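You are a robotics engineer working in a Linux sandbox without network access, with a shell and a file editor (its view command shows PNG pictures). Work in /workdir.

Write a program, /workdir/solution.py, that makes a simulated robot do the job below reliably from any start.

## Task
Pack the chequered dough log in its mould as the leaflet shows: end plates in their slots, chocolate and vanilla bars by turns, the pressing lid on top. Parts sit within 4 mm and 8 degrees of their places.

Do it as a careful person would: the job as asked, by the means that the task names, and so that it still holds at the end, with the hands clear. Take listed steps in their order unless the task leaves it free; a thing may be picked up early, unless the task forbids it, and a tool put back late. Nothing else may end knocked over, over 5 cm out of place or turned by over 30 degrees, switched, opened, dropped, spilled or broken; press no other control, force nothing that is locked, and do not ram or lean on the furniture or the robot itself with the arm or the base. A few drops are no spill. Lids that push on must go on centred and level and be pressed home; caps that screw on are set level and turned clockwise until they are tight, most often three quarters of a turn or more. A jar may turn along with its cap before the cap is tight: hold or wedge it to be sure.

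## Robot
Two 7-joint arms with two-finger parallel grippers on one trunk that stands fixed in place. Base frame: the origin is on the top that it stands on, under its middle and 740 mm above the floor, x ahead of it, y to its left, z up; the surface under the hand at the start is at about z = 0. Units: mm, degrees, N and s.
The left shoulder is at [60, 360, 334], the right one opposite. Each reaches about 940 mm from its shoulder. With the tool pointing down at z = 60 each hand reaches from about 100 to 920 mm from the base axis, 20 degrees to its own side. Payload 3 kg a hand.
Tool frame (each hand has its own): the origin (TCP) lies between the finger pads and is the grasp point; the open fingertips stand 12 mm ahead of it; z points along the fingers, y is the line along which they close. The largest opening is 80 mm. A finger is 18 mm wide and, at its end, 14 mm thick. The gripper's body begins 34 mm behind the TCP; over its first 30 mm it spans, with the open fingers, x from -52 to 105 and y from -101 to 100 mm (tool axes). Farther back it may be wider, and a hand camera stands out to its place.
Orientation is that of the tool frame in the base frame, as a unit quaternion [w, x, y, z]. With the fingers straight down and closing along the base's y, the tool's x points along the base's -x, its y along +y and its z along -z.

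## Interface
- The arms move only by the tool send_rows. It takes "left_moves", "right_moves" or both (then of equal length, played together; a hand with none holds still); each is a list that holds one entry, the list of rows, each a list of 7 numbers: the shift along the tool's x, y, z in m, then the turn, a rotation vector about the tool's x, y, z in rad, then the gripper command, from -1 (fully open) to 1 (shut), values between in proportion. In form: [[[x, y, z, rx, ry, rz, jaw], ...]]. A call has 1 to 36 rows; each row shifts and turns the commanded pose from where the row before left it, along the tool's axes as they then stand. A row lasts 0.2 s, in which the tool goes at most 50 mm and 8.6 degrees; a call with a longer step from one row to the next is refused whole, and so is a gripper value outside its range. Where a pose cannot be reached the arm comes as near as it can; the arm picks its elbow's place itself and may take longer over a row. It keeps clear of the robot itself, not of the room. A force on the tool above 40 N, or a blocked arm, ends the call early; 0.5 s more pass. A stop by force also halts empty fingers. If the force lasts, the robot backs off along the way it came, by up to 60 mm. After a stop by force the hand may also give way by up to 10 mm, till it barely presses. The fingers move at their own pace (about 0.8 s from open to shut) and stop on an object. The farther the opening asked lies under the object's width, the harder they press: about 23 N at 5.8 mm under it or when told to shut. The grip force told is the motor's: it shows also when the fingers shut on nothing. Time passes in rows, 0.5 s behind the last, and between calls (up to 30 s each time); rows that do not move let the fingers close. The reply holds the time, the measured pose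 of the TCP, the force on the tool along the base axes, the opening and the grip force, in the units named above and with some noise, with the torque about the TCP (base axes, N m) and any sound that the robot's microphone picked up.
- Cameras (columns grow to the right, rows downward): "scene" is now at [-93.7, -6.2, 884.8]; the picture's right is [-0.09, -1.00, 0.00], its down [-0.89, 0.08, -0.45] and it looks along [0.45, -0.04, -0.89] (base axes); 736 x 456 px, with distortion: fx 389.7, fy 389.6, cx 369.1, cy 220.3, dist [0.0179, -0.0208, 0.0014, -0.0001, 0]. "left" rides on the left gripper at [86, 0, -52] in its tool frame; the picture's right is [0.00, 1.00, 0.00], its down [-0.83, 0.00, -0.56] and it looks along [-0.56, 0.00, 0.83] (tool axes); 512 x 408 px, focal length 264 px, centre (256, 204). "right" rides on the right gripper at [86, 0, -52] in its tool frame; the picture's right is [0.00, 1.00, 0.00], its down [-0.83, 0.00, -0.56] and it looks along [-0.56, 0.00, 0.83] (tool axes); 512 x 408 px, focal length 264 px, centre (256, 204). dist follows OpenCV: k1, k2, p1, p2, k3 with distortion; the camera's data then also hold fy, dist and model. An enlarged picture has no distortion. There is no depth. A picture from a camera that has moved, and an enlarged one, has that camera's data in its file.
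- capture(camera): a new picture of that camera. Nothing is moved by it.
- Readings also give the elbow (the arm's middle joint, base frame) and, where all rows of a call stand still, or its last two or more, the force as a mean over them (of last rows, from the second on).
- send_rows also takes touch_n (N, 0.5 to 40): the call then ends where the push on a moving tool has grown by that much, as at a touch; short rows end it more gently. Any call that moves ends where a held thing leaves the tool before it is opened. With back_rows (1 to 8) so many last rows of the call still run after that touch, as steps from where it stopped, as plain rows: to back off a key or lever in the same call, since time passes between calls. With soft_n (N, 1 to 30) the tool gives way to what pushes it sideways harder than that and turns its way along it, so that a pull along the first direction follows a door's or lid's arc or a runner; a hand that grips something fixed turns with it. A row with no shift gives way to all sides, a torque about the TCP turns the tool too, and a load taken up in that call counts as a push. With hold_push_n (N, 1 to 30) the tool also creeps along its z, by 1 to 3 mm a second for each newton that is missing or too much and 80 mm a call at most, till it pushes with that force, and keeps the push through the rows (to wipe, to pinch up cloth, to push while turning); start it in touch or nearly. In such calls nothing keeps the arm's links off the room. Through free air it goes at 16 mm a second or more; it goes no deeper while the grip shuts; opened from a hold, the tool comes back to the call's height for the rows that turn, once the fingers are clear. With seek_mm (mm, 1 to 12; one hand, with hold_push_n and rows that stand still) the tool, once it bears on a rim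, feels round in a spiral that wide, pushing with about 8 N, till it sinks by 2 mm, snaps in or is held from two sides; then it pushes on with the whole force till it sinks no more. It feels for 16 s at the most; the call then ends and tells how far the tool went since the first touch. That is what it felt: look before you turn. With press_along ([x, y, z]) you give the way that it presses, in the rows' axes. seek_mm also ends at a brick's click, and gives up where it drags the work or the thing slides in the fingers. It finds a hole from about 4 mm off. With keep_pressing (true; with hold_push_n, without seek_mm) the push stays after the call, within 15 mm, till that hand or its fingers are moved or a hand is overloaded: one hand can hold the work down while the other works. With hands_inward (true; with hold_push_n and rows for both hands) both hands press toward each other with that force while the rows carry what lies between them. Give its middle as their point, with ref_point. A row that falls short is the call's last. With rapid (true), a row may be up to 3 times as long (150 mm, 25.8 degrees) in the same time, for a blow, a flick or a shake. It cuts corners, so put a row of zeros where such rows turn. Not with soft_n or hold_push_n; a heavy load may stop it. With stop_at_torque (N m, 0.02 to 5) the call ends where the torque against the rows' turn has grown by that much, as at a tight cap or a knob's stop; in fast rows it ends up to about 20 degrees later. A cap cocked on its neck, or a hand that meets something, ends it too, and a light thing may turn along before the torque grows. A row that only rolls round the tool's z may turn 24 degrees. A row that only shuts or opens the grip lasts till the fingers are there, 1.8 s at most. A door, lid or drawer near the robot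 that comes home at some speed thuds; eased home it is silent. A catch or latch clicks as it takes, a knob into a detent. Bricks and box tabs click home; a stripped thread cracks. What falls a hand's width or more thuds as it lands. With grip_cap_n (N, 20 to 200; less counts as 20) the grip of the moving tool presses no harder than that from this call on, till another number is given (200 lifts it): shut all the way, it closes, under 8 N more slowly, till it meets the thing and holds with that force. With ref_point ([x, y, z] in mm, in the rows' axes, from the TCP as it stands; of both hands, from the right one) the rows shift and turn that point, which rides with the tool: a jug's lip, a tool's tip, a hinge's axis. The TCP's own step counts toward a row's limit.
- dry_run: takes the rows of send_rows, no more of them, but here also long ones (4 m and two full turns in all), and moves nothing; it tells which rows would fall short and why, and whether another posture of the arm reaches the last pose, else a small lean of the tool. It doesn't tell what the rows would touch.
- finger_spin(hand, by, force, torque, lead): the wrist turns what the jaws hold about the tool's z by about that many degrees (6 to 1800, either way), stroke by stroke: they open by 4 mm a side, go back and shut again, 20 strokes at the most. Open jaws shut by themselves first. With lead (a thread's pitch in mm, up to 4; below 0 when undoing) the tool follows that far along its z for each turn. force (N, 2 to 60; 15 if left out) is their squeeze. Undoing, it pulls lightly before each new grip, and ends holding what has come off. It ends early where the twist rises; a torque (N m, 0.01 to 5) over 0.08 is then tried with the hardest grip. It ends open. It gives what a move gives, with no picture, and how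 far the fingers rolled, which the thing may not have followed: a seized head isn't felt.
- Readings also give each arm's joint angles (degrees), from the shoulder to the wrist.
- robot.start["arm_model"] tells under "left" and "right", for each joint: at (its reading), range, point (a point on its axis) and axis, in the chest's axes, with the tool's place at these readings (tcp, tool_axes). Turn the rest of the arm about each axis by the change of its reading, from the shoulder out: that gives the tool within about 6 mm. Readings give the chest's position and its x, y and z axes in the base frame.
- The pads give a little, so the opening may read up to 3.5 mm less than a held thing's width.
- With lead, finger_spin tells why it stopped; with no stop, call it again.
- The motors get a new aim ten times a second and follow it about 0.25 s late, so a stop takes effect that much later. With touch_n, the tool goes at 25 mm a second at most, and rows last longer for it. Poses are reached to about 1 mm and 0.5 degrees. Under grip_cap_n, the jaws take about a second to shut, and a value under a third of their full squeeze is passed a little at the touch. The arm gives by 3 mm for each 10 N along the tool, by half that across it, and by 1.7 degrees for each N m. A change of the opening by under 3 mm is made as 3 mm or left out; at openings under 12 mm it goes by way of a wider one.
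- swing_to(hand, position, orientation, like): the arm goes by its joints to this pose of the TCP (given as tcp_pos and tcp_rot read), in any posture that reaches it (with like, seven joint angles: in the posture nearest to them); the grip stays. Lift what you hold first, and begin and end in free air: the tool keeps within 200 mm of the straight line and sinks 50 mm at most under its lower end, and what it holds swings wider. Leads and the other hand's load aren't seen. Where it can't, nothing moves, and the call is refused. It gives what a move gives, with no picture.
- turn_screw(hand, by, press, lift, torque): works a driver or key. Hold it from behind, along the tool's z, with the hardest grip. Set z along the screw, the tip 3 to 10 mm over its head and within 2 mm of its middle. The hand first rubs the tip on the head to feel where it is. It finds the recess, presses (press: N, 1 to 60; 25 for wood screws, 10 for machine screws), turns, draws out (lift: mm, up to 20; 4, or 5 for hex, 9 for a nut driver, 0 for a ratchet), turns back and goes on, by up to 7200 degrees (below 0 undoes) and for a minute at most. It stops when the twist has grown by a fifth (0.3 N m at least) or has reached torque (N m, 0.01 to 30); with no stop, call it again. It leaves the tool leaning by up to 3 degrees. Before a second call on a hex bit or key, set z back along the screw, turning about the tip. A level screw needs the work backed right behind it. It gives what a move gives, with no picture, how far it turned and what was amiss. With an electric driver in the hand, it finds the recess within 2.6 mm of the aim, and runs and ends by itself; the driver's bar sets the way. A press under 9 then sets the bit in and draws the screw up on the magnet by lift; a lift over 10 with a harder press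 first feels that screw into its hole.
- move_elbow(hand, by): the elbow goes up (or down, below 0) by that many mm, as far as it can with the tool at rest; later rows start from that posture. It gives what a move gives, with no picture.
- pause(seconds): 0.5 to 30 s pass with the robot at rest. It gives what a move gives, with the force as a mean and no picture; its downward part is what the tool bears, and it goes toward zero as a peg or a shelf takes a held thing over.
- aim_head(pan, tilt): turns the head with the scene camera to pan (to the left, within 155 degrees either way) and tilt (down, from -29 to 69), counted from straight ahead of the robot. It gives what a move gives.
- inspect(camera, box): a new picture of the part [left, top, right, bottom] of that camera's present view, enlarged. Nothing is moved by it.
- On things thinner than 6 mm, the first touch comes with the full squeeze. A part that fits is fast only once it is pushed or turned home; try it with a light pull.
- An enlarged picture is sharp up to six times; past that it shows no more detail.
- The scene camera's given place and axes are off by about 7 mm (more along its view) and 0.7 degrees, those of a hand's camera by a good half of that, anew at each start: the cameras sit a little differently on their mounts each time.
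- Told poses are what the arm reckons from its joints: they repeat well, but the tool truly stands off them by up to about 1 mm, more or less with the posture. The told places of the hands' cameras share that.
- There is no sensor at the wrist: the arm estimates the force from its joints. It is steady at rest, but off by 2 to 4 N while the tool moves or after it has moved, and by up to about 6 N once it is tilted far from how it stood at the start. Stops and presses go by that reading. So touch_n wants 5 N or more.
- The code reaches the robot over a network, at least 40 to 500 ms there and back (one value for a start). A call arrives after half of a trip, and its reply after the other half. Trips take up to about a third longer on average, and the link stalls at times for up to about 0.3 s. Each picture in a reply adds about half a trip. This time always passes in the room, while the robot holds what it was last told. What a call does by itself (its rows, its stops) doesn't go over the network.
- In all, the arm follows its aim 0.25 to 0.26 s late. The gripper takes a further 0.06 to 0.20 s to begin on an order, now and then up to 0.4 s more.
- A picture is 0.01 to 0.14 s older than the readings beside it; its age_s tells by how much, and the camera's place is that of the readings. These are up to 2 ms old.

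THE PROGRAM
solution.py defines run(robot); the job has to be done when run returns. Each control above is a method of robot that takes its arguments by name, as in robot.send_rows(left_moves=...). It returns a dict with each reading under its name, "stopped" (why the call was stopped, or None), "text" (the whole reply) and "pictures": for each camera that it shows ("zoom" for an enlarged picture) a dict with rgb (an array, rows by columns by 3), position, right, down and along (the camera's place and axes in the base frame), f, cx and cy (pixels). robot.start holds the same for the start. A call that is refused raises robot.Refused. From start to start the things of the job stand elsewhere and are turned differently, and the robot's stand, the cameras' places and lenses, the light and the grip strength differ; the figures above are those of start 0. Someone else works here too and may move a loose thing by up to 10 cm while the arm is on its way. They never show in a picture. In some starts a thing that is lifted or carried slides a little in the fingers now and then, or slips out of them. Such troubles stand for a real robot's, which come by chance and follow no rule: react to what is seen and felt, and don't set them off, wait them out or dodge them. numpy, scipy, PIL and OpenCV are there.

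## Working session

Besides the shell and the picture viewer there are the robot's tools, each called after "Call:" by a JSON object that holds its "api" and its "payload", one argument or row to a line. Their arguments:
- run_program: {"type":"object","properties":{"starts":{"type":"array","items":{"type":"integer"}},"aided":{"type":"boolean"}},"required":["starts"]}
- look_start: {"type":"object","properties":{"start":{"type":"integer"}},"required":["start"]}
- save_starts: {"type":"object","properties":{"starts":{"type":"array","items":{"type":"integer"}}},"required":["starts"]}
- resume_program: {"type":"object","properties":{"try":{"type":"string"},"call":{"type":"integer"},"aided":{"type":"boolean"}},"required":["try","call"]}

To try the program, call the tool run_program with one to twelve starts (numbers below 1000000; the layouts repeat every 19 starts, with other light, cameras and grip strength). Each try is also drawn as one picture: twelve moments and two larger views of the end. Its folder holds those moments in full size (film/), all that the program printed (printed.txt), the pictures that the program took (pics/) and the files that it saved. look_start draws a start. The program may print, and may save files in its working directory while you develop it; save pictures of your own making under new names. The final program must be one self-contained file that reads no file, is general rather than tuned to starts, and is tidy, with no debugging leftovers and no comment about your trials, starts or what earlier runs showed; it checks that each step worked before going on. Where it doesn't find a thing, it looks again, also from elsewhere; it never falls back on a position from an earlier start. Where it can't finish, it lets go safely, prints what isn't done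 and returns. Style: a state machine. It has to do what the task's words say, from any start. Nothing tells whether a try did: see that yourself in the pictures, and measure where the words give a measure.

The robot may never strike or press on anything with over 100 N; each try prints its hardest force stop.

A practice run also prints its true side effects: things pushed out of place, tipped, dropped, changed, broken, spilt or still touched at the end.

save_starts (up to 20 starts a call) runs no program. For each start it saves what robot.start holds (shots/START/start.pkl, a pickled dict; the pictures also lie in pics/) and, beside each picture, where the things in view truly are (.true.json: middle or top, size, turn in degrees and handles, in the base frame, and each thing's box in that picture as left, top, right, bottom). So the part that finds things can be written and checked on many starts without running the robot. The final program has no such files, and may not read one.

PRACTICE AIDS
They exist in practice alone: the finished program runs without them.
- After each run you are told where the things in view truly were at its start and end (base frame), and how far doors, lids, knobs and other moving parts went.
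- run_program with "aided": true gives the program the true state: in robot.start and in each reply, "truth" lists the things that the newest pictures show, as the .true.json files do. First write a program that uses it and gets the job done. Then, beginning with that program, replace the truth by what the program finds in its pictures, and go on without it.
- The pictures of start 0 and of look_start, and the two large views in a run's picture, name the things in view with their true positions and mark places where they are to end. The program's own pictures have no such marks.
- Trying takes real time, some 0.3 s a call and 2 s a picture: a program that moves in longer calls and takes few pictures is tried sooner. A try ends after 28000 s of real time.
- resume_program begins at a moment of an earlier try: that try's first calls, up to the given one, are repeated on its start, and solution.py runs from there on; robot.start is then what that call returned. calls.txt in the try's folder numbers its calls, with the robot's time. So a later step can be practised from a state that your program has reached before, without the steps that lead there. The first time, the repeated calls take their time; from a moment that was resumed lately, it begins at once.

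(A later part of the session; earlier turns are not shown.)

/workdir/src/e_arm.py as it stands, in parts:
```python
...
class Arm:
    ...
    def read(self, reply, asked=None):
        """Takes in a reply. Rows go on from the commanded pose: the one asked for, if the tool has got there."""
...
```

```bash
cd /workdir; grep -n "" runs/041_start126/log.txt | grep -B16 -A22 -m1 "STOPPED" | cut -c1-190; cat src/f_plan.py
```

```text
57:   v54 settle end plate 0.81 at [ 459.5 -365.2   50.9] moved [-0.   1.  -0.   0.5 -0.   0.1] err [-0.5 -0.2 -0.1] 0.5 tilt 0.6/0  
58:   dry every row is in reach
59:grasp #55 t=115 cpu=46 end plate 1
60:   #56 r to [ 460.1 -365.2  107.9] off [ 0.1  0.3 -0.5] [ 0.2 -0.2 -0.1] F [0.4, -0.8, 0.0] w 15.1 0.0
61:   #57 r to [ 459.9 -365.2   83.9] off [0.6 0.3 0.6] [ 0.2 -0.2 -0.1] F [1.2, 0.0, 0.6] w 15.1 0.1
62:   #58 r to [ 460.  -365.1   84.1] off [0.3 0.4 0.4] [-0.3 -0.1 -0.1] F [1.2, 0.2, 0.8] w 4.8 22.8
63:   #59 r to [ 460.4 -364.9  104.5] off [-0.1  0.1  0.4] [-0.  0.  0.] F [0.9, 0.3, -1.9] w 4.8 22.7
64:   #60 r to [ 460.4 -364.9  196.6] off [0.5 0.1 0.5] [ 0.1 -0.1 -0. ] F [0.5, 0.5, -1.5] w 4.5 23.0
65:   v61 settle_held end plate 0.94 at [ 460.2 -365.2  163.3] moved [-0.1 -0.   0.3  0.   0.1  1.4] err [-0.8 -0.2 -0.7] 1.9 tilt 0.5/1  
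66:bring #61 t=124 cpu=47 end plate 1
67:   #62 r to [368.4  14.8 196.3] off [ 1.3 -0.1 -0.1] [-0.1  0.1  0. ] F [1.3, -0.8, -0.4] w 4.5 22.8
68:   #63 r to [368.4  14.8 166.3] off [ 0.5  0.1 -0.6] [ 0.   0.1 -0.2] F [1.2, -0.2, -0.5] w 4.5 22.9
69:   v64 settle_held end plate 1.00 at [369.1  14.4 133. ] moved [ 0.1  0.  -0.  -0.  -0.1  0.1] err [ 0.1 -0.6 -0. ] 1.1 tilt 0.2/1  
70:   v64 fit mould 0.96 at [370.4 -50.2  -0. ] moved [-0.  -1.5 -0.   0.   0.   0.1] err [ 0.4 -0.2 -0. ] 0.3 tilt 0.0/0  
71:lower #64 t=130 cpu=47 end plate 1
72:   #65 r to [369.9  14.9 166.8] off [0.7 0.3 0.1] [ 0.   0.2 -0.2] F [0.4, -0.3, -0.9] w 4.5 22.9
73:   STOPPED send_rows stopped in row 1 (right hand): the force on the tool changed by as much as was asked; the commanded pose now lies on the row's line, as far along as the tool got
74:   #66 r to [369.9  14.9 108.3] off [ 0.8 -0.  49.5] [-0.3  0.1  0.2] F [0.2, 0.7, -0.6] w 4.8 23.2
75:  !! Setback("stopped in row 1 (right hand): the force on the tool changed by as much as was asked; the commanded pose now lies on the row's line, as far along as the tool got")
76:recover #66 t=134 cpu=47 end plate 1
77:   #67 r to [370.9  14.9 200. ] off [-0.5  0.2  0. ] [ 0.1 -0.  -0.1] F [1.2, -0.3, -2.1] w 4.5 22.6
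78:put_back #67 t=136 cpu=47 end plate 1
79:   #68 r to [ 460.4 -364.9  196.6] off [-1.1 -0.3 -1.9] [ 0.3  0.  -0.2] F [1.3, 1.5, -1.8] w 4.8 22.9
80:   #69 r to [ 460.4 -364.9  109.5] off [-0.6 -0.   0.6] [ 0.4 -0.1 -0.1] F [1.6, -0.2, 0.4] w 4.8 23.1
81:   #70 r to [ 460.4 -364.9   85.5] off [-0.1  0.2  0.1] [-0.2 -0.2 -0.1] F [1.4, 0.7, 0.5] w 4.5 22.8
82:   #71 r to [ 460.4 -364.9   85.5] off [-0.2  0.1  0.2] [-0.1 -0.1 -0.1] F [1.4, 0.6, 0.7] w 14.6 0.1
83:   #72 r to [ 460.3 -364.8  110.6] off [ 0.5 -0.1  0.2] [-0.1 -0.1 -0. ] F [0.7, -1.0, -1.2] w 14.6 0.0
84:   #73 r to [ 460.5 -364.9  152. ] off [-0.4  0.2 -0.2] [-0.1 -0.1 -0. ] F [-0.3, 0.1, -0.2] w 14.6 0.0
85:choose #73 t=150 cpu=47 end plate 1
86:revisit #73 t=150 cpu=47 end plate 1
87:   #77 swing right [-30. -32.  75. 149.  42.  49. 101.] off 1.4
88:check #77 t=159 cpu=47 end plate 1
89:   #78 r to [370.4 -80.2 200. ] off [-0.5  0.3  0.3] [ 0.2 -0.1  0.2] F [1.7, -0.9, 0.4] w 14.6 0.1
90:   #80 r to [310.5 -80.5 200. ] off [-0.5 -0.2  0.9] [ 0.3 -0.3  0.1] F [2.3, 0.7, -1.4] w 14.6 0.0
91:   v79 fit mould 0.93 at [369.9 -50.    0.6] moved [ 0.3  0.5  0.6 -0.  -0.   0. ] err [-0.1  0.   0.6] 0.3 tilt 0.0/0  
92:   v79 best_fit end plate 0.41 at [369.5  14.1  61.6] moved [ 0.1  0.5 -0.  -0.  -0.   0.3] err [-30.5 379.1  10.6] -89.4 tilt 0.0/0  
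93:choose #81 t=162 cpu=48 end plate 1
94:search #81 t=162 cpu=48 end plate 1
95:   v90 fit board 0.94 at [359.7 203.1   0. ] moved [-0.  0. -0.  0. -0. -0.]   


# ---------------------------------------------------------------- planning

class Hold:
    """A way to hold a kind of part by its two faces.

    height: of the TCP over its middle; thickness: between the fingers; shut: the opening that holds it;
    pitches: by which the tool may lean; offset: of the TCP toward the side that it leans to; yaw: of the tool on the part.
    """

    def __init__(self, height, thickness, shut, pitches, offset=0.0, yaw=0):
        self.height, self.thickness, self.shut, self.pitches, self.offset = height, thickness, shut, pitches, offset
        self.loose, self.yaw = thickness + 10, yaw

    def reach(self, pitch):
        return self.offset

    def grip(self, twin, pitch):
        """The tool's pose in the part's frame."""
        upright = TWINS[twin] @ flat(0, 0, self.height + abs(pitch) / 20, self.yaw) @ DOWNWARD
        return upright @ frame((-np.sign(pitch) * self.reach(pitch), 0, 0), turn(Y, pitch))


class EdgeHold(Hold):
    """A way to hold a plate across its width; with no offset, the fingertips reach just to the middle of its thickness."""

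    def __init__(self, height, pitches, offset):
        super().__init__(height, 65, 0, pitches, offset, 90)

    def reach(self, pitch):
        return self.offset + np.abs(turn(Y, pitch)[0]) @ (10.5, 0, 12)


BAR_HOLD = Hold(13.5, 18, 17.45, (0, -10, 10, -20, 20, -30, 30))     # any tighter would dent the dough
HOLDS = {CHOCOLATE: [BAR_HOLD], VANILLA: [BAR_HOLD],
         LID: [Hold(9, 18, 0, (0, -15, 15, -30, 30)), Hold(10, 60, 0, (0, -15, 15, -30, 30), yaw=90)],
         PLATE: [Hold(33, 5, 0, (0, -10, 10)), Hold(31, 5, 0, (-30, 30, -45, 45, -60, 60, -75, 75), 18), EdgeHold(32, (-30, 30, -45, 45), -5)]}
PINCHES = [EdgeHold(height, (-90, 90, -75, 75, -105, 105, -60, 60), -0.6) for height in (-4, 12, 28)]     # for a plate on its face
CARRY, CHECK = PLATE_TOP + 20, 200.0     # how high a carried part's underside goes, and the TCP for a look into the mould
NEAR, FAR = 45.0, 190.0                  # how far behind its grasp the hand looks at a part
LONGEST_DROP = 14.0
AWKWARD = 45.0                           # the cost of a plan from which a nudge first may pay


def backed(tool, by, aside=0.0):
    return tool @ frame((0, aside, -by))


def overlook(spot, tool):
    """The upright pose with the tool's yaw from which its camera looks down on a spot."""
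    return flat(*spot[:2, 3], CHECK, angle_about(Z, Y, tool[:3, 1])) @ DOWNWARD @ frame((-30, 0, 0))


def lean_of(tool):
    """By how much a tool points otherwise than straight down."""
    return np.degrees(np.arccos(np.clip(-tool[2, 2], -1, 1)))


def posture_costs(q, margin):
    """What postures cost for being twisted and for the small margin that they keep on a way."""
    return np.where(margin > 3, 2 * np.maximum(15 - margin, 0) + np.abs(q[:, [0, 2, 4]]).sum(1) / 40, np.inf)


class Plan:
    """How an arm takes a part to a seat.

    grip: the tool's pose in the part's frame; play: how much wider than the part the jaws come, and aside: how far off centre;
    sense: which way round the tool turns on the way; posture: the arm's at the first pose; cost: how awkward it all is.
    """

    def __init__(self, arm, part, hold, grip, play, aside):
        self.arm, self.part, self.hold, self.grip, self.aside = arm, part, hold, grip, aside
        self.opening = hold.thickness + play
        self.seat = self.sense = self.posture = self.cost = self.manner = None

    @property
    def grasp(self):
        return backed(self.part.pose @ self.grip, 0, self.aside)

    @property
    def load(self):
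        """The bulk of the hand with the part in it."""
        return hand_shape(self.hold.thickness).bulk + self.part.shape.bulk.at(inverse(self.grip))

    def level(self, tool, height):
        """The tool's pose at the level where its load's underside is at a height."""
        return raised(tool, height - self.load.at(tool).corners[:, 2].min())

    def way_in(self):
        return [backed(self.grasp, FAR, 40), backed(self.grasp, NEAR), self.grasp]

    def way_up(self):
        free = raised(self.grasp, 20)
        return [free, self.level(free, max(CARRY, self.part.bulk.corners[:, 2].min() + 30))]

    def way_over(self, start):
        """From a pose at carrying height to the same height over the seat."""
        end, middle = self.level(self.seat @ self.grip, CARRY), 150 * self.sense
        yaw = (angle_about(Z, start[:3, 1], end[:3, 1]) - middle + 180) % 360 - 180 + middle
        rest = turn_vector(start[:3, :3].T @ turn(Z, -yaw) @ end[:3, :3])
        way = [frame(start[:3, 3] + s * (end - start)[:3, 3], turn(Z, s * yaw) @ start[:3, :3] @ turn_by(s * rest))
               for s in (0.25, 0.5, 0.75)]
        return [max(pose, self.level(pose, CARRY), key=lambda T: T[2, 3]) for pose in way] + [end]

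    def pick_gap(self, obstacles):
        """How clear the open hand stays of other things on its way in and up."""
        return hand_shape(self.opening).bulk.at(*glide(self.way_in() + self.way_up(), 25)).gap(obstacles, 8)

    def drop(self, obstacles):
        """How far over the seat the part has to be let go for the hand to be clear."""
        hand = (hand_shape(self.hold.thickness).bulk + hand_shape(self.hold.loose).bulk).at(self.seat @ self.grip)
        drop = 1.0
        while drop <= LONGEST_DROP and (lack := 1.4 - hand.at(frame((0, 0, drop))).gap(obstacles, 5)) > 0.05:
            drop += max(lack, 0.5)
        return drop

    def way_on(self, start, drop):
        """From carrying height to the seat and up again."""
        way, release = self.way_over(start), raised(self.seat @ self.grip, drop)
        return way + [release, way[-1], overlook(self.seat, release)]

    def way_ahead(self, obstacles):
        """All that follows the first look at the part."""
        way_up = self.way_up()
        return self.way_in()[1:] + way_up + self.way_on(way_up[-1], self.drop(obstacles))

    def route(self, seat, obstacles):
        """Chooses the seat's twin, sense and posture; gives what they cost in drop and joint margins, infinite if none will do."""
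        way_up, tall, best = self.way_up(), obstacles.tall(), (np.inf, None, None, None)
        first, margin, q = self.arm.through(self.way_in(), way_up, tall)
        seats = [twin for twin in seat @ TWINS if lean_of(twin @ self.grip) < 95]
        for self.seat, self.sense in itertools.product(seats, SIGNS) if (margin > 3).any() else ():
            drop = self.drop(obstacles)
            way = way_up[-1:] + self.way_on(way_up[-1], drop)
            if drop > LONGEST_DROP or self.load.at(*glide(way[:5], 40, 15)).gap(obstacles, 8) < 8:
                continue
            least = np.minimum(margin, self.arm.follow(q, way, tall)[0])
            costs = posture_costs(first, least) + drop / 2 + apart(way[0], way[1])[1] / 15
            best = min(best, (costs.min(), self.seat, self.sense, first[costs.argmin()]), key=lambda option: option[0])
        cost, self.seat, self.sense, self.posture = best
        return cost


def clearest_pick(arm, part, hold, grip, obstacles):
    """Of the ways to come at a part for this grip, the plainest that keeps the hand clear; and its cost."""
    best = np.inf, None
    for play, aside, toll in (10, 0, 0), (5, 0, 6), (14, -4, 8), (14, 4, 8):
        if toll < best[0]:
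            plan = Plan(arm, part, hold, grip, play, aside)
            gap = plan.pick_gap(obstacles)
            if gap > 1.5:
                best = min(best, (toll + 3 * (8 - gap), plan), key=lambda option: option[0])
    return best


def manner_of(part, *details):
    """A name for a way of getting at a part where it lies, to count how often that was tried."""
    return *np.round(part.pose[:2, 3] / 40), *details


def best_plan(bench, arms, parts, seat, holds=None):
    """The cheapest plan that takes one of the parts to a seat, or None; what was tried before costs more."""
    def options():
        for arm, part, twin in itertools.product(arms, parts, range(len(TWINS))):
            stretch = abs(np.linalg.norm((part.pose[:3, 3] - arm.shoulder)[:2]) - 430)
            for hold in holds or HOLDS[part.shape]:
                for pitch in hold.pitches:
                    grip, manner = hold.grip(twin, pitch), manner_of(part, arm, hold, twin, pitch)
                    if (lean := lean_of(part.pose @ grip)) < 70:
                        yield max(min(map(lean_of, seat @ TWINS @ grip)), lean - 20) / 2 + stretch / 40 + 15 * bench.tried[manner], manner, arm, part, hold, grip

    best, least = None, np.inf
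    for toll, manner, arm, part, hold, grip in sorted(options(), key=lambda option: option[0]):
        if toll + 12 > least:
            break
        obstacles = bench.bulk(part)
        cost, plan = clearest_pick(arm, part, hold, grip, obstacles)
        if toll + cost + 12 < least:
            plan.cost = toll + cost + plan.route(seat, obstacles)
            if plan.cost < least:
                best, least, plan.manner = plan, plan.cost, manner
    return best


class Push:
    """How an arm shoves a part along one of its own axes, with the fingers shut.

    heading, length: of the shove; yaw, lean: of the tool against it; rise: of the fingertips over the middle of the part's side.
    """

    opening = shut = 0.0

    def __init__(self, part, heading, length, yaw, lean, rise):
        self.part, self.heading, self.length, self.yaw, self.lean, self.rise = part, heading, length, yaw, lean, rise
        self.arm = self.posture = self.cost = self.manner = None

    def track(self):
        """The part's poses on its way, as seen from above."""
        return [self.part.pose, frame(self.length * levelled(self.part.pose)[:3, :3] @ self.heading) @ self.part.pose]

    def stroke(self, obstacles=None):
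        """The tool's poses from the start of the shove to its end, and backed off from there."""
        body, hand, way = self.part.bulk, hand_shape(0).bulk, levelled(self.part.pose)[:3, :3] @ self.heading
        side = carry(body.poses[0], -self.heading * body.halves[0])
        start = flat(*(side - 22 * way), angle_about(Z, X, way)) @ frame(R=turn_by(self.lean) @ turn(Z, self.yaw)) @ backed(DOWNWARD, 12)
        start = raised(start, side[2] + self.rise - hand.at(start).corners[:, 2].min())
        travel = self.length + hand.at(start).gap(body)
        return [frame(way * by) @ start for by in (0, travel, travel - 6)]

    def way_in(self):
        start = self.stroke()[0]
        return [backed(start, FAR), raised(start, 70), start]

    def way_ahead(self, obstacles):
        stroke = self.stroke(obstacles)
        clear = raised(stroke[-1], 30)
        return [self.way_in()[1], *stroke, clear, backed(clear, 140)]

    def pick_gap(self, obstacles):
        """How clear the hand stays of other things, and of the part while it comes down."""
        hand, way_in = hand_shape(self.opening).bulk, self.way_in()
        way = way_in[:1] + self.way_ahead(obstacles)
        return min(hand.at(*glide(way, 15)).gap(obstacles, 8), hand.at(*glide(way_in, 15)).gap(self.part.bulk, 8))


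class Drag(Push):
    """How an arm draws a bar out of a tight corner by one end, while the other end trails.

    swing: by which the bar first turns about its trailing end; length: by which it then goes along itself, toward heading.
    """

    HOLD = Hold(11.5, BAR_SIDE, BAR_HOLD.shut, (0, -15, 15, -30, 30, -45, 45))
    opening, shut = HOLD.loose, HOLD.shut

    def __init__(self, part, heading, length, swing, yaw, lean):
        super().__init__(part, heading, length, yaw, lean, 35.0)
        self.swing, self.grip = swing, frame(46 * heading + abs(lean[0]) / 4 * Z, turn(X, lean[0])) @ self.HOLD.grip(yaw // 180, lean[1])

    def track(self):
        heel = frame(carry(self.part.pose, -BAR_LENGTH / 2 * self.heading))
        poses = [heel @ flat(0, 0, 0, yaw) @ inverse(heel) @ self.part.pose for yaw in np.linspace(0, self.swing, 4)]
        return poses + [frame(self.length * levelled(poses[-1])[:3, :3] @ self.heading) @ poses[-1]]

    def stroke(self, obstacles):
        """The tool's poses from the grasp to the release, and backed off from there."""
        *poses, end = self.track()
        release = raised(come_to_rest(self.part.shape, at_height(end, 25), obstacles) @ self.grip, 3)
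        return [self.way_in()[-1], *[raised(T, self.rise) for T in (*poses @ self.grip, release)], release, backed(release, 25)]

    def way_in(self):
        near = backed(self.part.pose @ self.grip, NEAR)
        return [raised(near, 120), near, self.part.pose @ self.grip]


def best_manner(bench, arms, part, manners):
    """Of the ways to give a part one nudge, each with its toll, the cheapest that an arm can follow; or None."""
    best, least, obstacles = None, np.inf, bench.bulk(part)
    for toll, nudge in manners:
        if toll + 6 < least and (gap := nudge.pick_gap(obstacles)) > 2.5:
            for arm in arms:
                manner = manner_of(part, arm, nudge.yaw, str(nudge.lean))
                first, margin, _ = arm.through(nudge.way_in(), nudge.way_ahead(obstacles)[2:], obstacles.tall())
                costs = posture_costs(first, margin) + toll + 2 * max(5 - gap, 0) + 15 * bench.tried[manner]
                if costs.min(initial=np.inf) < least:
                    best, least = nudge, costs.min()
                    nudge.arm, nudge.posture, nudge.cost, nudge.manner = arm, first[costs.argmin()], least, manner
    return best


def pushes(part, heading, length):
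    half = part.shape.bulk.halves[0, 2]
    leans = [0 * X] + [sign * by * axis for by in (12, 25, 42) for axis in (X, Y) for sign in SIGNS]
    for lean, rise, yaw in itertools.product(leans, (5 - half, half - 4.5), (0, -90, 90)):
        yield np.abs(lean).max() / 2 + (rise + half) / 3, Push(part, heading, length, yaw, lean, rise)


def drags(part, heading, length, swing):
    for roll, pitch, yaw in itertools.product((0, -15, 15), Drag.HOLD.pitches, (0, 180)):
        yield abs(roll) / 2 + abs(pitch) / 4, Drag(part, heading, length, swing, yaw, (roll, pitch))


def slide(part, track, obstacles, lift):
    """Where a part comes to lie after a track; None if something that it cannot climb by lift is in its way."""
    pose = part.pose
    for ahead in glide(track, 10):
        pose = frame((*(ahead - pose)[:2, 3], 0)) @ frame(pose[:3, 3], turn(Z, yaw_of(ahead) - yaw_of(pose)) @ pose[:3, :3])
        if part.shape.bulk.at(raised(pose, lift)).gap(obstacles) < 0:
            return None
        pose = come_to_rest(part.shape, raised(pose, lift - 3), obstacles)
    return pose


def nudges(bench, arms, part):
    """For each push and drag that a part has room for: how cramped it would then lie, where, and the ways to go about it."""
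    obstacles, hold = bench.bulk(part), HOLDS[part.shape][0]
    kinds = [(pushes, 3, choice) for choice in itertools.product((X, -X, Y, -Y), (40, 70, 100, 170, 250)) if part.shape is not PLATE]
    kinds += [(drags, 13, choice) for choice in itertools.product((X, -X), (0, 50, 100), (0, -30, 30, -55, 55)) if hold is BAR_HOLD]
    for manners, lift, choice in kinds:
        end = slide(part, next(manners(part, *choice))[1].track(), obstacles, lift)
        if end is not None and max(apart(end, part.pose)) > 20:
            gap = max(hand_shape(hold.loose).bulk.at(end @ hold.grip(twin, 0)).gap(obstacles, 8) for twin in (0, 1))
            near = min(np.linalg.norm((end[:3, 3] - arm.shoulder)[:2]) for arm in arms)
            cramped = 3 * (8 - gap) + max(280 - near, 0) / 3 + apart(end, bench.mould.pose)[0] / 30
            yield cramped + tilt_of(end) / 2 + sum(apart(end, part.pose)) / 15, end, part, manners(part, *choice)


def best_nudge(bench, arms, parts, seat, least=np.inf):
    """The nudge after which one of the parts is easiest to take to a seat, or else lies most in the open; or None."""
    best, weighed = None, 0
    for cramped, end, part, manners in sorted((option for part in parts for option in nudges(bench, arms, part)), key=lambda o: o[0]):
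        nudge = best_manner(bench, arms, part, manners) if weighed < 5 else None
        if nudge:
            start, part.pose = part.pose, end
            plan = best_plan(bench, arms, [part], seat)
            part.pose, weighed = start, weighed + (1 if plan else 0.5)
            cost = (nudge.cost + cramped) / 3 + (plan.cost if plan else 200)
            if cost < least:
                best, least = nudge, cost
    return best


def lane_push(bench, arms, part, place):
    """The shove that takes a bar which lies in the right layer over to its place, or None."""
    off = carry(inverse(part.pose), bench.aim(place)[:3, 3])
    if part.shape in (PLATE, LID) or abs(off[2]) > 4 or abs(off[1]) < 2.5:
        return None
    return best_manner(bench, arms, part, pushes(part, np.sign(off[1]) * Y, abs(off[1]) - 0.5))
```

```bash
cd /workdir; cat src/a_geometry.py; sed -n 1,59p src/b_shapes.py
```

```text
"""Packs the chequered dough log: two end plates, nine bars by turns, then the pressing lid.

Lengths are in mm, angles in degrees. Poses are 4 x 4 matrices in the base frame.
"""
import collections
import contextlib
import functools
import itertools

import cv2
import numpy as np
from scipy.optimize import linprog
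from scipy.spatial import ConvexHull
from scipy.spatial.transform import Rotation

X, Y, Z = np.eye(3)
SIGNS = (-1, 1)


# ---------------------------------------------------------------- geometry

def unit(v):
    v = np.asarray(v, float)
    return v / np.maximum(np.linalg.norm(v, axis=-1, keepdims=True), 1e-12)


def dot(a, b):
    return np.sum(a * b, axis=-1)


def apply(R, v):
    return np.einsum('...ij,...j->...i', R, v)


def turn(axis, degrees):
    """Rotation matrix (or a stack of them) about a unit axis."""
    K, a = np.cross(np.eye(3), axis), np.radians(degrees)[..., None, None]
    return np.eye(3) + np.sin(a) * K + (1 - np.cos(a)) * (K @ K)


def turn_vector(R):
    return Rotation.from_matrix(R).as_rotvec(degrees=True)


def turn_by(vector):
    return Rotation.from_rotvec(vector, degrees=True).as_matrix()


def angle_about(axis, a, b):
    """The turn about an axis that takes direction a to direction b."""
    return np.degrees(np.arctan2(dot(axis, np.cross(a, b)), dot(a, b) - dot(axis, a) * dot(axis, b)))


def frame(p=(0, 0, 0), R=np.eye(3)):
    T = np.eye(4)
    T[:3, :3], T[:3, 3] = R, p
    return T


def flat(x, y, z, yaw=0.0):
    return frame((x, y, z), turn(Z, yaw))


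def inverse(T):
    return frame(-T[:3, :3].T @ T[:3, 3], T[:3, :3].T)


def carry(T, points):
    return np.asarray(points, float) @ T[:3, :3].T + T[:3, 3]


def raised(T, by):
    return frame((0, 0, by)) @ T


def at_height(T, z):
    return raised(T, z - T[2, 3])


def yaw_of(T):
    return angle_about(Z, X, T[:3, 0])


def levelled(T):
    return flat(*T[:3, 3], yaw_of(T))


def tilt_of(T):
    return np.degrees(np.arccos(min(1.0, abs(T[2, 2]))))


def apart(A, B):
    """Distance and angle between two poses."""
    return np.linalg.norm(A[:3, 3] - B[:3, 3]), np.linalg.norm(turn_vector(A[:3, :3].T @ B[:3, :3]))


def between(A, B, share):
    return frame(A[:3, 3] + share * (B - A)[:3, 3], A[:3, :3] @ turn_by(share * turn_vector(A[:3, :3].T @ B[:3, :3])))


def glide(way, step=25.0, twist=7.5):
    """Poses in even, straight steps through the corners of a way, without its first."""
    poses = []
    for A, B in zip(way, way[1:]):
        n = int(np.ceil(max(*np.divide(apart(A, B), (step, twist)), 1)))
        poses += [between(A, B, share) for share in np.arange(1, n + 1) / n]
    return poses


DOWNWARD = frame(R=np.diag([-1.0, 1, -1]))
TWINS = np.array([frame(R=np.diag(signs)) for signs in ((1, 1, 1), (-1, -1, 1), (1, -1, -1), (-1, 1, -1))])     # a box looks the same so


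def nearest_twin(pose, to):
    """Of a pose and the same turned end for end or upside down, the one that is turned most like another."""
    return min(pose @ TWINS, key=lambda twin: apart(twin, to)[1])


class Boxes:
    """A set of boxes, each with a pose and half sizes: the bulk of things, to keep clear of."""

    def __init__(self, poses=(), halves=()):
        self.poses, self.halves = np.reshape(poses, (-1, 4, 4)), np.reshape(halves, (-1, 3))

    @classmethod
    def spanning(cls, *spans):
        """Boxes from their (low, high) along x, y and z."""
        spans = np.array(spans, float)
        return cls([frame(s.mean(1)) for s in spans], np.ptp(spans, axis=2) / 2)

    def __add__(self, other):
        return Boxes(np.concatenate([self.poses, other.poses]), np.concatenate([self.halves, other.halves]))

    def at(self, *poses):
        """A copy of these boxes at each of the poses."""
        return Boxes(np.array(poses)[:, None] @ self.poses, np.tile(self.halves, (len(poses), 1)))

    @property
    def corners(self):
        local = self.halves[:, None] * list(itertools.product(SIGNS, repeat=3))
        return (apply(self.poses[:, None, :3, :3], local) + self.poses[:, None, :3, 3]).reshape(-1, 3)

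    def grown(self, by):
        return Boxes(self.poses, self.halves + by)

    def tall(self):
        """The table, and the boxes that are high enough for an arm's links to meet."""
        keep = self.corners[:, 2].reshape(-1, 8).max(1) > 40
        return Boxes(self.poses[keep], self.halves[keep]) + TABLE

    def local(self, points):
        return np.einsum('bji,...bj->...bi', self.poses[:, :3, :3], points[..., None, :] - self.poses[:, :3, 3])

    def distance(self, points):
        """From each point to the nearest box."""
        return np.linalg.norm(np.maximum(np.abs(self.local(points)) - self.halves, 0), axis=-1).min(-1, initial=1e3)

    def top(self, points):
        """At each point, how high the boxes reach that begin under it; 0 where there are none."""
        ends = np.stack([sign * self.halves - self.local(points) for sign in SIGNS]) / (self.poses[:, 2, :3] + 1e-9)
        low, high = ends.min(0).max(-1), ends.max(0).min(-1)
        return np.where(low < np.minimum(high, 0), high + points[..., 2:], 0).max(-1, initial=0)

    def gap(self, other, far=60.0):
        """The least gap to other boxes by their separating planes, below 0 where they overlap."""
        offset = other.poses[None, :, :3, 3] - self.poses[:, None, :3, 3]
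        reach = np.linalg.norm(self.halves, axis=1)[:, None] + np.linalg.norm(other.halves, axis=1)
        i, j = np.nonzero(np.linalg.norm(offset, axis=2) - reach < far)
        A, B = self.poses[i, :3, :3], other.poses[j, :3, :3]
        a, b = A.swapaxes(1, 2), B.swapaxes(1, 2)
        crossed = np.cross(a[:, :, None], b[:, None]).reshape(-1, 9, 3)
        crossed = np.where(np.linalg.norm(crossed, axis=2, keepdims=True) > 1e-3, unit(crossed), a[:, :1])
        n = np.concatenate([a, b, crossed], 1)
        gaps = np.abs(apply(n, offset[i, j])) - apply(np.abs(n @ A), self.halves[i]) - apply(np.abs(n @ B), other.halves[j])
        return gaps.max(1, initial=-1e3).min(initial=far)


TABLE = Boxes.spanning(((-2000, 2000), (-2000, 2000), (-100, 0)))


def two_turns(w1, w2, a, b, sign):
    """Angles about the square axes w2, then w1, that take vector a to vector b."""
    s, t = dot(w1, b), dot(w2, a)
    with np.errstate(invalid='ignore'):
        u = sign * np.sqrt(dot(a, a) - s * s - t * t)
    c = s[..., None] * w1 + t[..., None] * w2 + u[..., None] * np.cross(w1, w2)
    return angle_about(w1, c, b), angle_about(w2, a, c)


class Kinematics:
    """Forward and inverse kinematics of one arm, from the robot's own description."""

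    def __init__(self, model, chest):
        self.at = np.array(model['at'], float)
        self.low, self.high = np.array(model['range'], float).T
        self.point = np.array(model['point'], float) + chest
        self.axis = unit(model['axis'])
        self.tcp = np.array(model['tcp'], float) + chest
        self.tool = Rotation.from_matrix(np.array(model['tool_axes'], float).T).as_matrix()

    def forward(self, q):
        """Joint points, joint axes, TCP and tool axes for a stack of postures."""
        q = np.atleast_2d(q)
        R, t = np.tile(np.eye(3), (len(q), 1, 1)), np.zeros((len(q), 3))
        points, axes = [], []
        for j in range(7):
            points.append(R @ self.point[j] + t)
            axes.append(R @ self.axis[j])
            R = R @ turn(self.axis[j], q[:, j] - self.at[j])
            t = points[-1] - R @ self.point[j]
        return np.stack(points, 1), np.stack(axes, 1), R @ self.tcp + t, R @ self.tool

    def poses(self, q):
        return [frame(p, R) for p, R in zip(*self.forward(q)[2:])]

    def postures(self, T, step=5.0):
        """All postures within the joint ranges that reach a pose, for each step of the last joint."""
        w, (S, E, W, F) = self.axis, self.point[[1, 3, 5, 6]]
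        R = T[:3, :3] @ self.tool.T
        d7 = np.arange(self.low[6], self.high[6], step) - self.at[6]
        G = R @ turn(w[6], -d7)
        wrist = T[:3, 3] + R @ (F - self.tcp) + G @ (W - F)
        a, b = np.linalg.norm(S - E), np.linalg.norm(W - E)
        cosine = (a * a + b * b - dot(wrist - S, wrist - S)) / (2 * a * b)
        ok = np.abs(cosine) < 1
        d7, G, wrist = d7[ok], G[ok], wrist[ok]
        bend = angle_about(w[3], S - E, W - E)
        d4 = np.sign(bend) * np.degrees(np.arccos(cosine[ok])) - bend
        R4 = turn(w[3], d4)
        shoulder = E - W + apply(R4.swapaxes(1, 2), S - E)
        found = []
        for flip in SIGNS:
            d5, d6 = two_turns(w[4], w[5], apply(G.swapaxes(1, 2), S - wrist), shoulder, flip)
            rest = G @ (R4 @ turn(w[4], np.nan_to_num(d5)) @ turn(w[5], np.nan_to_num(d6))).swapaxes(1, 2)
            for side in SIGNS:
                d1, d2 = two_turns(w[0], w[1], w[2], rest @ w[2], side)
                first = turn(w[0], np.nan_to_num(d1)) @ turn(w[1], np.nan_to_num(d2))
                d3 = angle_about(w[2], w[1], first.swapaxes(1, 2) @ rest @ w[1])
                found.append(np.stack([d1, d2, d3, d4, d5, d6, d7], 1) + self.at)
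        middle = (self.low + self.high) / 2
        q = (np.concatenate(found) - middle + 180) % 360 - 180 + middle
        return q[self.slack(q) > 0]

    def slack(self, q):
        """Degrees to the nearest joint limit."""
        return np.minimum(q - self.low, self.high - q).min(-1)

    def step(self, chain, T):
        """The least joint motion that takes the tool of each chain (as forward gives them) to a near pose."""
        points, axes, tcp, tool = chain
        spin = np.cross(tool.swapaxes(1, 2), T[:3, :3].T).sum(1) / 2
        miss = np.hstack([(T[:3, 3] - tcp) / 300, spin])
        J = np.concatenate([np.cross(axes, tcp[:, None] - points) / 300, axes], 2)
        return np.degrees(J @ np.linalg.solve(J.swapaxes(1, 2) @ J + 1e-4 * np.eye(6), miss[..., None]))[..., 0]


# ---------------------------------------------------------------- the things of the job

def block(*spans, bevel=0.0):
    """Corners of a box from its (low, high) along x, y and z, with all edges bevelled."""
    spans = np.array(spans, float)
    half = np.ptp(spans, axis=1) / 2 - bevel * (1 - np.eye(3))
    return np.concatenate([spans.mean(1) + half * s for s in itertools.product(SIGNS, repeat=3)])


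def faces_of(corners):
    """The planes (outward normal, offset) that bound a convex solid."""
    return np.unique(ConvexHull(corners).equations.round(7) + 0.0, axis=0)


class Edges:
    """Evenly spread points on the edges of convex solids, each with the two faces that meet there."""

    def __init__(self, solids, spacing):
        rows = []
        for corners in solids:
            faces = faces_of(corners)
            on = np.abs(corners @ faces[:, :3].T + faces[:, 3]) < 1e-3
            for i, j in itertools.combinations(range(len(faces)), 2):
                ends, along = corners[on[:, i] & on[:, j]], unit(np.cross(faces[i, :3], faces[j, :3]))
                length = np.ptp(ends @ along) if len(ends) else 0
                n = max(int(length / spacing + 0.6), 9 * (length > 4 * spacing))
                rows += [(ends[np.argmin(ends @ along)] + along * length * (k + 0.5) / n, along, faces[i, :3], faces[j, :3])
                         for k in range(n)]
        self.point, self.along, self.first, self.second = np.array(rows).swapaxes(0, 1)

    def facing(self, eye):
        """How far an eye (or each of a stack) stands before the first and the second face."""
        return [eye @ n.T - dot(n, self.point) for n in (self.first, self.second)]


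class Shape:
    """A kind of thing.

    solids: its convex pieces; bulk: boxes round them; outline: a plain solid, or several, to search by;
    tint: the mix of log red, green and blue in which it stands out; creases: whether inner edges show well.
    """

    def __init__(self, name, solids, bulk, outline=None, tint=None, creases=False, spacing=3.0):
        self.name, self.bulk, self.tint, self.creases = name, Boxes.spanning(*bulk), tint, creases
        self.height = -self.bulk.corners[:, 2].min()     # of its origin over what it stands on
        self.faces = [faces_of(s) for s in solids]
        self.edges = Edges(solids, spacing)
        self.outline = Edges(outline or [block(*bulk[0])], 7 * spacing)


class Thing:
    """A shape at a pose, whether it has fallen and may lie anyhow, and from how far it was seen."""

    def __init__(self, shape, pose, tumbled=False):
        self.shape, self.pose, self.tumbled, self.seen_from = shape, pose, tumbled, np.inf

    @property
```

```bash
cd /workdir; cat src/*.py | awk '{ if (length($0)>120) a++; if (length($0)>130) b++; if (length($0)>140) c++ } END {print a,b,c}'; python -m pyflakes --version; python -m pycodestyle --version; python -m black --version; python -m flake8 --version; python --version
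```

```text
72 24 3
Python 3.13.15
python3.13: No module named pyflakes
python3.13: No module named pycodestyle
python3.13: No module named black
python3.13: No module named flake8
```

```bash
cd /workdir; cp -r src dev/src_041; for f in src/*.py; do awk -v f=$(basename $f) 'length($0)>120 {print f":"NR": "$0}' $f; done
cat > dev/unused.py <<'EOF'
import ast,glob,collections,re
src=''.join(open(f).read() for f in sorted(glob.glob('/workdir/src/*.py')))
t=ast.parse(src); uses=collections.Counter()
for n in ast.walk(t):
    if isinstance(n,ast.Name) and isinstance(n.ctx,ast.Load): uses[n.id]+=1
    if isinstance(n,ast.Attribute) and isinstance(n.ctx,ast.Load): uses[n.attr]+=1
for n in ast.walk(t):
    if isinstance(n,(ast.FunctionDef,ast.ClassDef)) and not uses[n.name] and not n.name.startswith('__'): print('def',n.name)
    if isinstance(n,ast.Name) and isinstance(n.ctx,ast.Store) and not uses[n.id] and n.id!='_': print('name',n.id,n.lineno)
    if isinstance(n,ast.Attribute) and isinstance(n.ctx,ast.Store) and not uses[n.attr]: print('attr',n.attr,n.lineno)
    if isinstance(n,ast.FunctionDef):
        loc={m.id for m in ast.walk(n) if isinstance(m,ast.Name) and isinstance(m.ctx,ast.Load)}
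        for a in n.args.args:
            if a.arg not in loc and a.arg!='self': print('arg',n.name,a.arg)
        for m in ast.walk(n):
            if isinstance(m,ast.Name) and isinstance(m.ctx,ast.Store) and m.id not in loc and m.id!='_': print('local',n.name,m.id)
EOF
python dev/unused.py
```

```text
a_geometry.py:111: TWINS = np.array([frame(R=np.diag(signs)) for signs in ((1, 1, 1), (-1, -1, 1), (1, -1, -1), (-1, 1, -1))])     # a box looks the same so
a_geometry.py:174:         gaps = np.abs(apply(n, offset[i, j])) - apply(np.abs(n @ A), self.halves[i]) - apply(np.abs(n @ B), other.halves[j])
b_shapes.py:29:                 rows += [(ends[np.argmin(ends @ along)] + along * length * (k + 0.5) / n, along, faces[i, :3], faces[j, :3])
b_shapes.py:127:     return Shape('upper arm', [np.concatenate([block(*span, bevel=35) for span in (shoulder, elbow)])], [shoulder], spacing=50.0)
b_shapes.py:144:     body = [((-20, 20), (-103, 103), (-50, -34)), ((-25, 25), (-104, 104), (-105, -50)), ((-32, 32), (-70, 70), (-105, -50)),
b_shapes.py:152:     return [Thing(STAND, raised(levelled(part.pose), -PLATE.height))] if part.shape is PLATE and not part.tumbled else []
b_shapes.py:164: SQUEEZED = {bar: bar_shape(bar.name, bar.tint, 17.25) for bar in (CHOCOLATE, VANILLA)}     # dough gives between the fingers
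c_vision.py:28:         return View(self, [self.robot.inspect(camera=self.name, box=[*map(float, c), *map(float, c + tile)])['pictures']['zoom']
c_vision.py:72:         return np.sqrt(cv2.GaussianBlur(image, (0, 0), blur * self.f / np.median(local[:, 2].clip(100)))[at[:, 1], at[:, 0]]) * seen
c_vision.py:89:             step = np.linalg.norm(inner - outer, axis=-1) / 2 if shape.tint is None else (inner - np.maximum(outer, ground))[..., 0]
c_vision.py:96:         Gives the edge points, the direction across each, how far off the edge shows, its contrast and a pixel's size there.
c_vision.py:102:         points, along, outward = carry(T, e.point[use]), e.along[use] @ T[:3, :3].T, (e.first + e.second)[use] @ T[:3, :3].T
c_vision.py:118:         spots = (points[:, None, None, None] + across[:, None, None, None] * (offsets[..., None] + width[..., None] * SIGNS)[..., None, None]
c_vision.py:121:         colour = cv2.remap(self.rgb, at.reshape(len(points), -1, 2), None, cv2.INTER_LINEAR, borderMode=cv2.BORDER_REPLICATE)
c_vision.py:131:         found = offsets[i, k] + reach[:, 0] / 24 * np.clip((before - after) / np.minimum(before - 2 * best + after, -1e-9), -1, 1)
c_vision.py:148:     with camera_spread the camera's correction is found as well. Blur may make an outline a little fat or thin all round.
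c_vision.py:172:             change = np.linalg.solve(J.T @ (J * weight[:, None]) + np.diag(stiffness), J.T @ (weight * found) - stiffness * so_far)
c_vision.py:231:         heights = sorted({shape.height + 5 * round(level / 5) for level in (0, *levels) if level < 110}, key=lambda z: abs(z - pose[2, 3]))
c_vision.py:236:         if np.linalg.norm(pose[:3, 3] - eye) < 350:     # from near, the size tells the height even if the ground is misjudged
c_vision.py:270:     share, eye = best_fit(thing, views, others + stands_of(thing), resting_starts()), carry(inverse(first), view.pose[:3, 3])
c_vision.py:271:     if shape is PLATE and abs(eye[1]) < 10 and np.linalg.norm(eye) < 200:     # edge on, a shift along its width doesn't show
c_vision.py:278:     held, grip, corners = Thing(SQUEEZED.get(part.shape, part.shape), part.pose), inverse(part.pose) @ hand.pose, part.shape.bulk.corners
c_vision.py:291:     share = best_fit(held, [view], [hand], starts(), lead=0.1 * (by_edges or part.shape is PLATE))     # there, many poses look alike
c_vision.py:297:     """The log ratios of red to green and green to blue at those of the points that nothing hides; 0 if all are hidden."""
c_vision.py:308:     """Finds the correction of the views' camera on the mould, and that one's place unless it is fixed; gives the support."""
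c_vision.py:319:     share = fit(mould, views, [], spread, (10, 7, 5, 3.5, 2.5, 1.5, 1, 0.7, 0.7), camera_spread=(5, 5, 5, 0.5, 0.5, 0.5))
c_vision.py:345:         spots[:, 2] = shape.height + (level or bulk_of([other for other in others if other.shape is BOARD]).top(spots + 5 * Z))
c_vision.py:376:             scores[(np.abs(dot(poses[:, :3, 0], pose[:3, 0])) > 0.9) & (np.abs(dot(poses[:, :3, 1], pose[:3, 1])) > 0.9)] = -9
c_vision.py:385:     attitudes = attitudes[(attitudes[:, 1, 0] > 0) & (attitudes[:, 2, 2] > (shape is not PLATE) * np.abs(attitudes[:, 2, 1]))]
c_vision.py:386:     glow = sum(view.glow(shape, points, [other for other in others if other.shape in (shape, LEAFLET)], 10) for view in views)
d_bench.py:18:     plates = [Place(f'end plate {k + 1}', PLATE, flat(side * SLOT, 0, FLOOR + PLATE_HEIGHT / 2, 90)) for k, side in enumerate((1, -1))]
d_bench.py:33:     BEYOND = Boxes.spanning(((350, 900), (-1200, 1200), (0, 1200)),     # the wall and other people's things, from the mould
d_bench.py:76:         self.fixtures += seek(BOARD, view, around(self.mould.pose[:3, 3], (120, 400)), self.things() + cover, self.missing(BOARD))
d_bench.py:79:         for shape in [PLATE] * (not self.tried) + [VANILLA, CHOCOLATE, LID]:     # a plate that turns up later may stand on any edge
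d_bench.py:83:         """The spot where most of a shape's colour shows that no known thing accounts for, away from spots already searched."""
d_bench.py:88:         return spots[view.glow(shape, spots, [thing for thing in self.things() + cover if thing.shape not in (MOULD, BOARD)], 4).argmax()]
d_bench.py:108:         share = best_fit(best, views, others, [(best.pose @ frame((x, 0, 0)), (0.7, 2, 0.5, 0.5, 0.5, 2)) for x in (0, -1.5, 1.5)])
e_arm.py:10:     HAND_ENDS = np.array([[0, 104, -40], [0, -104, -40], [0, 104, -95], [0, -104, -95], [105, 0, -60], [0, 0, 0]], float)
e_arm.py:21:         self.mount = frame(self.CAMERA_PLACE, (inverse(self.pose) @ Camera.pose_in(robot.start['pictures'][name]))[:3, :3])
e_arm.py:41:         self.bias, self.pose, self.commanded = self.bias + shift, frame(shift) @ self.pose, frame(shift) @ self.commanded
e_arm.py:46:         return [[*(S[:3, 3] / 1000).tolist(), *np.radians(turn_vector(S[:3, :3])).tolist(), 1 - self.opening / 40] for S in steps]
e_arm.py:78:         """Opens the empty jaws from fully shut: they move in whole mm from there, so that a soft grip comes out exact."""
e_arm.py:89:         columns = [(self.shoulder * (1, side, height), radius) for side in SIGNS for height, radius in ((1, 85), (0.35, 102))]
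e_arm.py:95:         """Takes postures along a way of the tool; gives the margin that each keeps, in degrees, and its last posture."""
e_arm.py:104:             margin[live] = np.min([margin[live], self.joints.slack(q[live]), self.room(chain, tall) / 2, 35 - np.abs(step).max(1)], 0)
e_arm.py:108:         """The postures in which the tool can come along one way and go on by another: the first, their margins, the last."""
e_arm.py:122:             return hand_shape(80).bulk.at(*self.joints.poses(q)).gap(obstacles, 50), self.room(self.joints.forward(q), obstacles)
e_arm.py:151:         stopped = self.read(self.robot.swing_to(hand=self.name, position=pose[:3, 3].tolist(), orientation=[w, x, y, z], like=q.tolist()))
f_plan.py:9:     pitches: by which the tool may lean; offset: of the TCP toward the side that it leans to; yaw: of the tool on the part.
f_plan.py:26:     """A way to hold a plate across its width; with no offset, the fingertips reach just to the middle of its thickness."""
f_plan.py:38:          PLATE: [Hold(33, 5, 0, (0, -10, 10)), Hold(31, 5, 0, (-30, 30, -45, 45, -60, 60, -75, 75), 18), EdgeHold(32, (-30, 30, -45, 45), -5)]}
f_plan.py:39: PINCHES = [EdgeHold(height, (-90, 90, -75, 75, -105, 105, -60, 60), -0.6) for height in (-4, 12, 28)]     # for a plate on its face
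f_plan.py:40: CARRY, CHECK = PLATE_TOP + 20, 200.0     # how high a carried part's underside goes, and the TCP for a look into the mould
f_plan.py:68:     grip: the tool's pose in the part's frame; play: how much wider than the part the jaws come, and aside: how far off centre;
f_plan.py:129:         """Chooses the seat's twin, sense and posture; gives what they cost in drop and joint margins, infinite if none will do."""
f_plan.py:171:                         yield max(min(map(lean_of, seat @ TWINS @ grip)), lean - 20) / 2 + stretch / 40 + 15 * bench.tried[manner], manner, arm, part, hold, grip
f_plan.py:189:     heading, length: of the shove; yaw, lean: of the tool against it; rise: of the fingertips over the middle of the part's side.
f_plan.py:206:         start = flat(*(side - 22 * way), angle_about(Z, X, way)) @ frame(R=turn_by(self.lean) @ turn(Z, self.yaw)) @ backed(DOWNWARD, 12)
f_plan.py:230:     swing: by which the bar first turns about its trailing end; length: by which it then goes along itself, toward heading.
f_plan.py:238:         self.swing, self.grip = swing, frame(46 * heading + abs(lean[0]) / 4 * Z, turn(X, lean[0])) @ self.HOLD.grip(yaw // 180, lean[1])
f_plan.py:249:         return [self.way_in()[-1], *[raised(T, self.rise) for T in (*poses @ self.grip, release)], release, backed(release, 25)]
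f_plan.py:287:         pose = frame((*(ahead - pose)[:2, 3], 0)) @ frame(pose[:3, 3], turn(Z, yaw_of(ahead) - yaw_of(pose)) @ pose[:3, :3])
f_plan.py:295:     """For each push and drag that a part has room for: how cramped it would then lie, where, and the ways to go about it."""
f_plan.py:297:     kinds = [(pushes, 3, choice) for choice in itertools.product((X, -X, Y, -Y), (40, 70, 100, 170, 250)) if part.shape is not PLATE]
f_plan.py:298:     kinds += [(drags, 13, choice) for choice in itertools.product((X, -X), (0, 50, 100), (0, -30, 30, -55, 55)) if hold is BAR_HOLD]
f_plan.py:311:     for cramped, end, part, manners in sorted((option for part in parts for option in nudges(bench, arms, part)), key=lambda o: o[0]):
g_job.py:63:         way, views = [flat(*spot[:2], height, yaw + by) @ DOWNWARD for height, by in ((220, -80), (160, 0), (170, 80))], []
g_job.py:124:             bench.fixtures += seek(LEAFLET, view, np.array([[380, -500], [720, 500]]), found + cover, bench.missing(LEAFLET))
g_job.py:227:         if 'left the tool' in (arm.try_move(*way, touch_n=7) or '') and arm.holds:     # a bar that rolls in the fingers sets this off
g_job.py:317:             arm.try_move(backed(arm.pose, 25), at_height(backed(arm.pose, 25), max(arm.pose[2, 3] + 25, CHECK)), step=12)
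g_job.py:326:         reached = int(np.argmin([np.linalg.norm((pose - arm.pose)[:2, 3]) + apart(pose, arm.pose)[1] for pose in way[1:]]))
g_job.py:327:         arm.move(*[max(pose, plan.level(pose, CARRY), key=lambda T: T[2, 3]) for pose in way[reached + 1:0:-1]], step=22)
arg reach pitch
arg stroke obstacles
```

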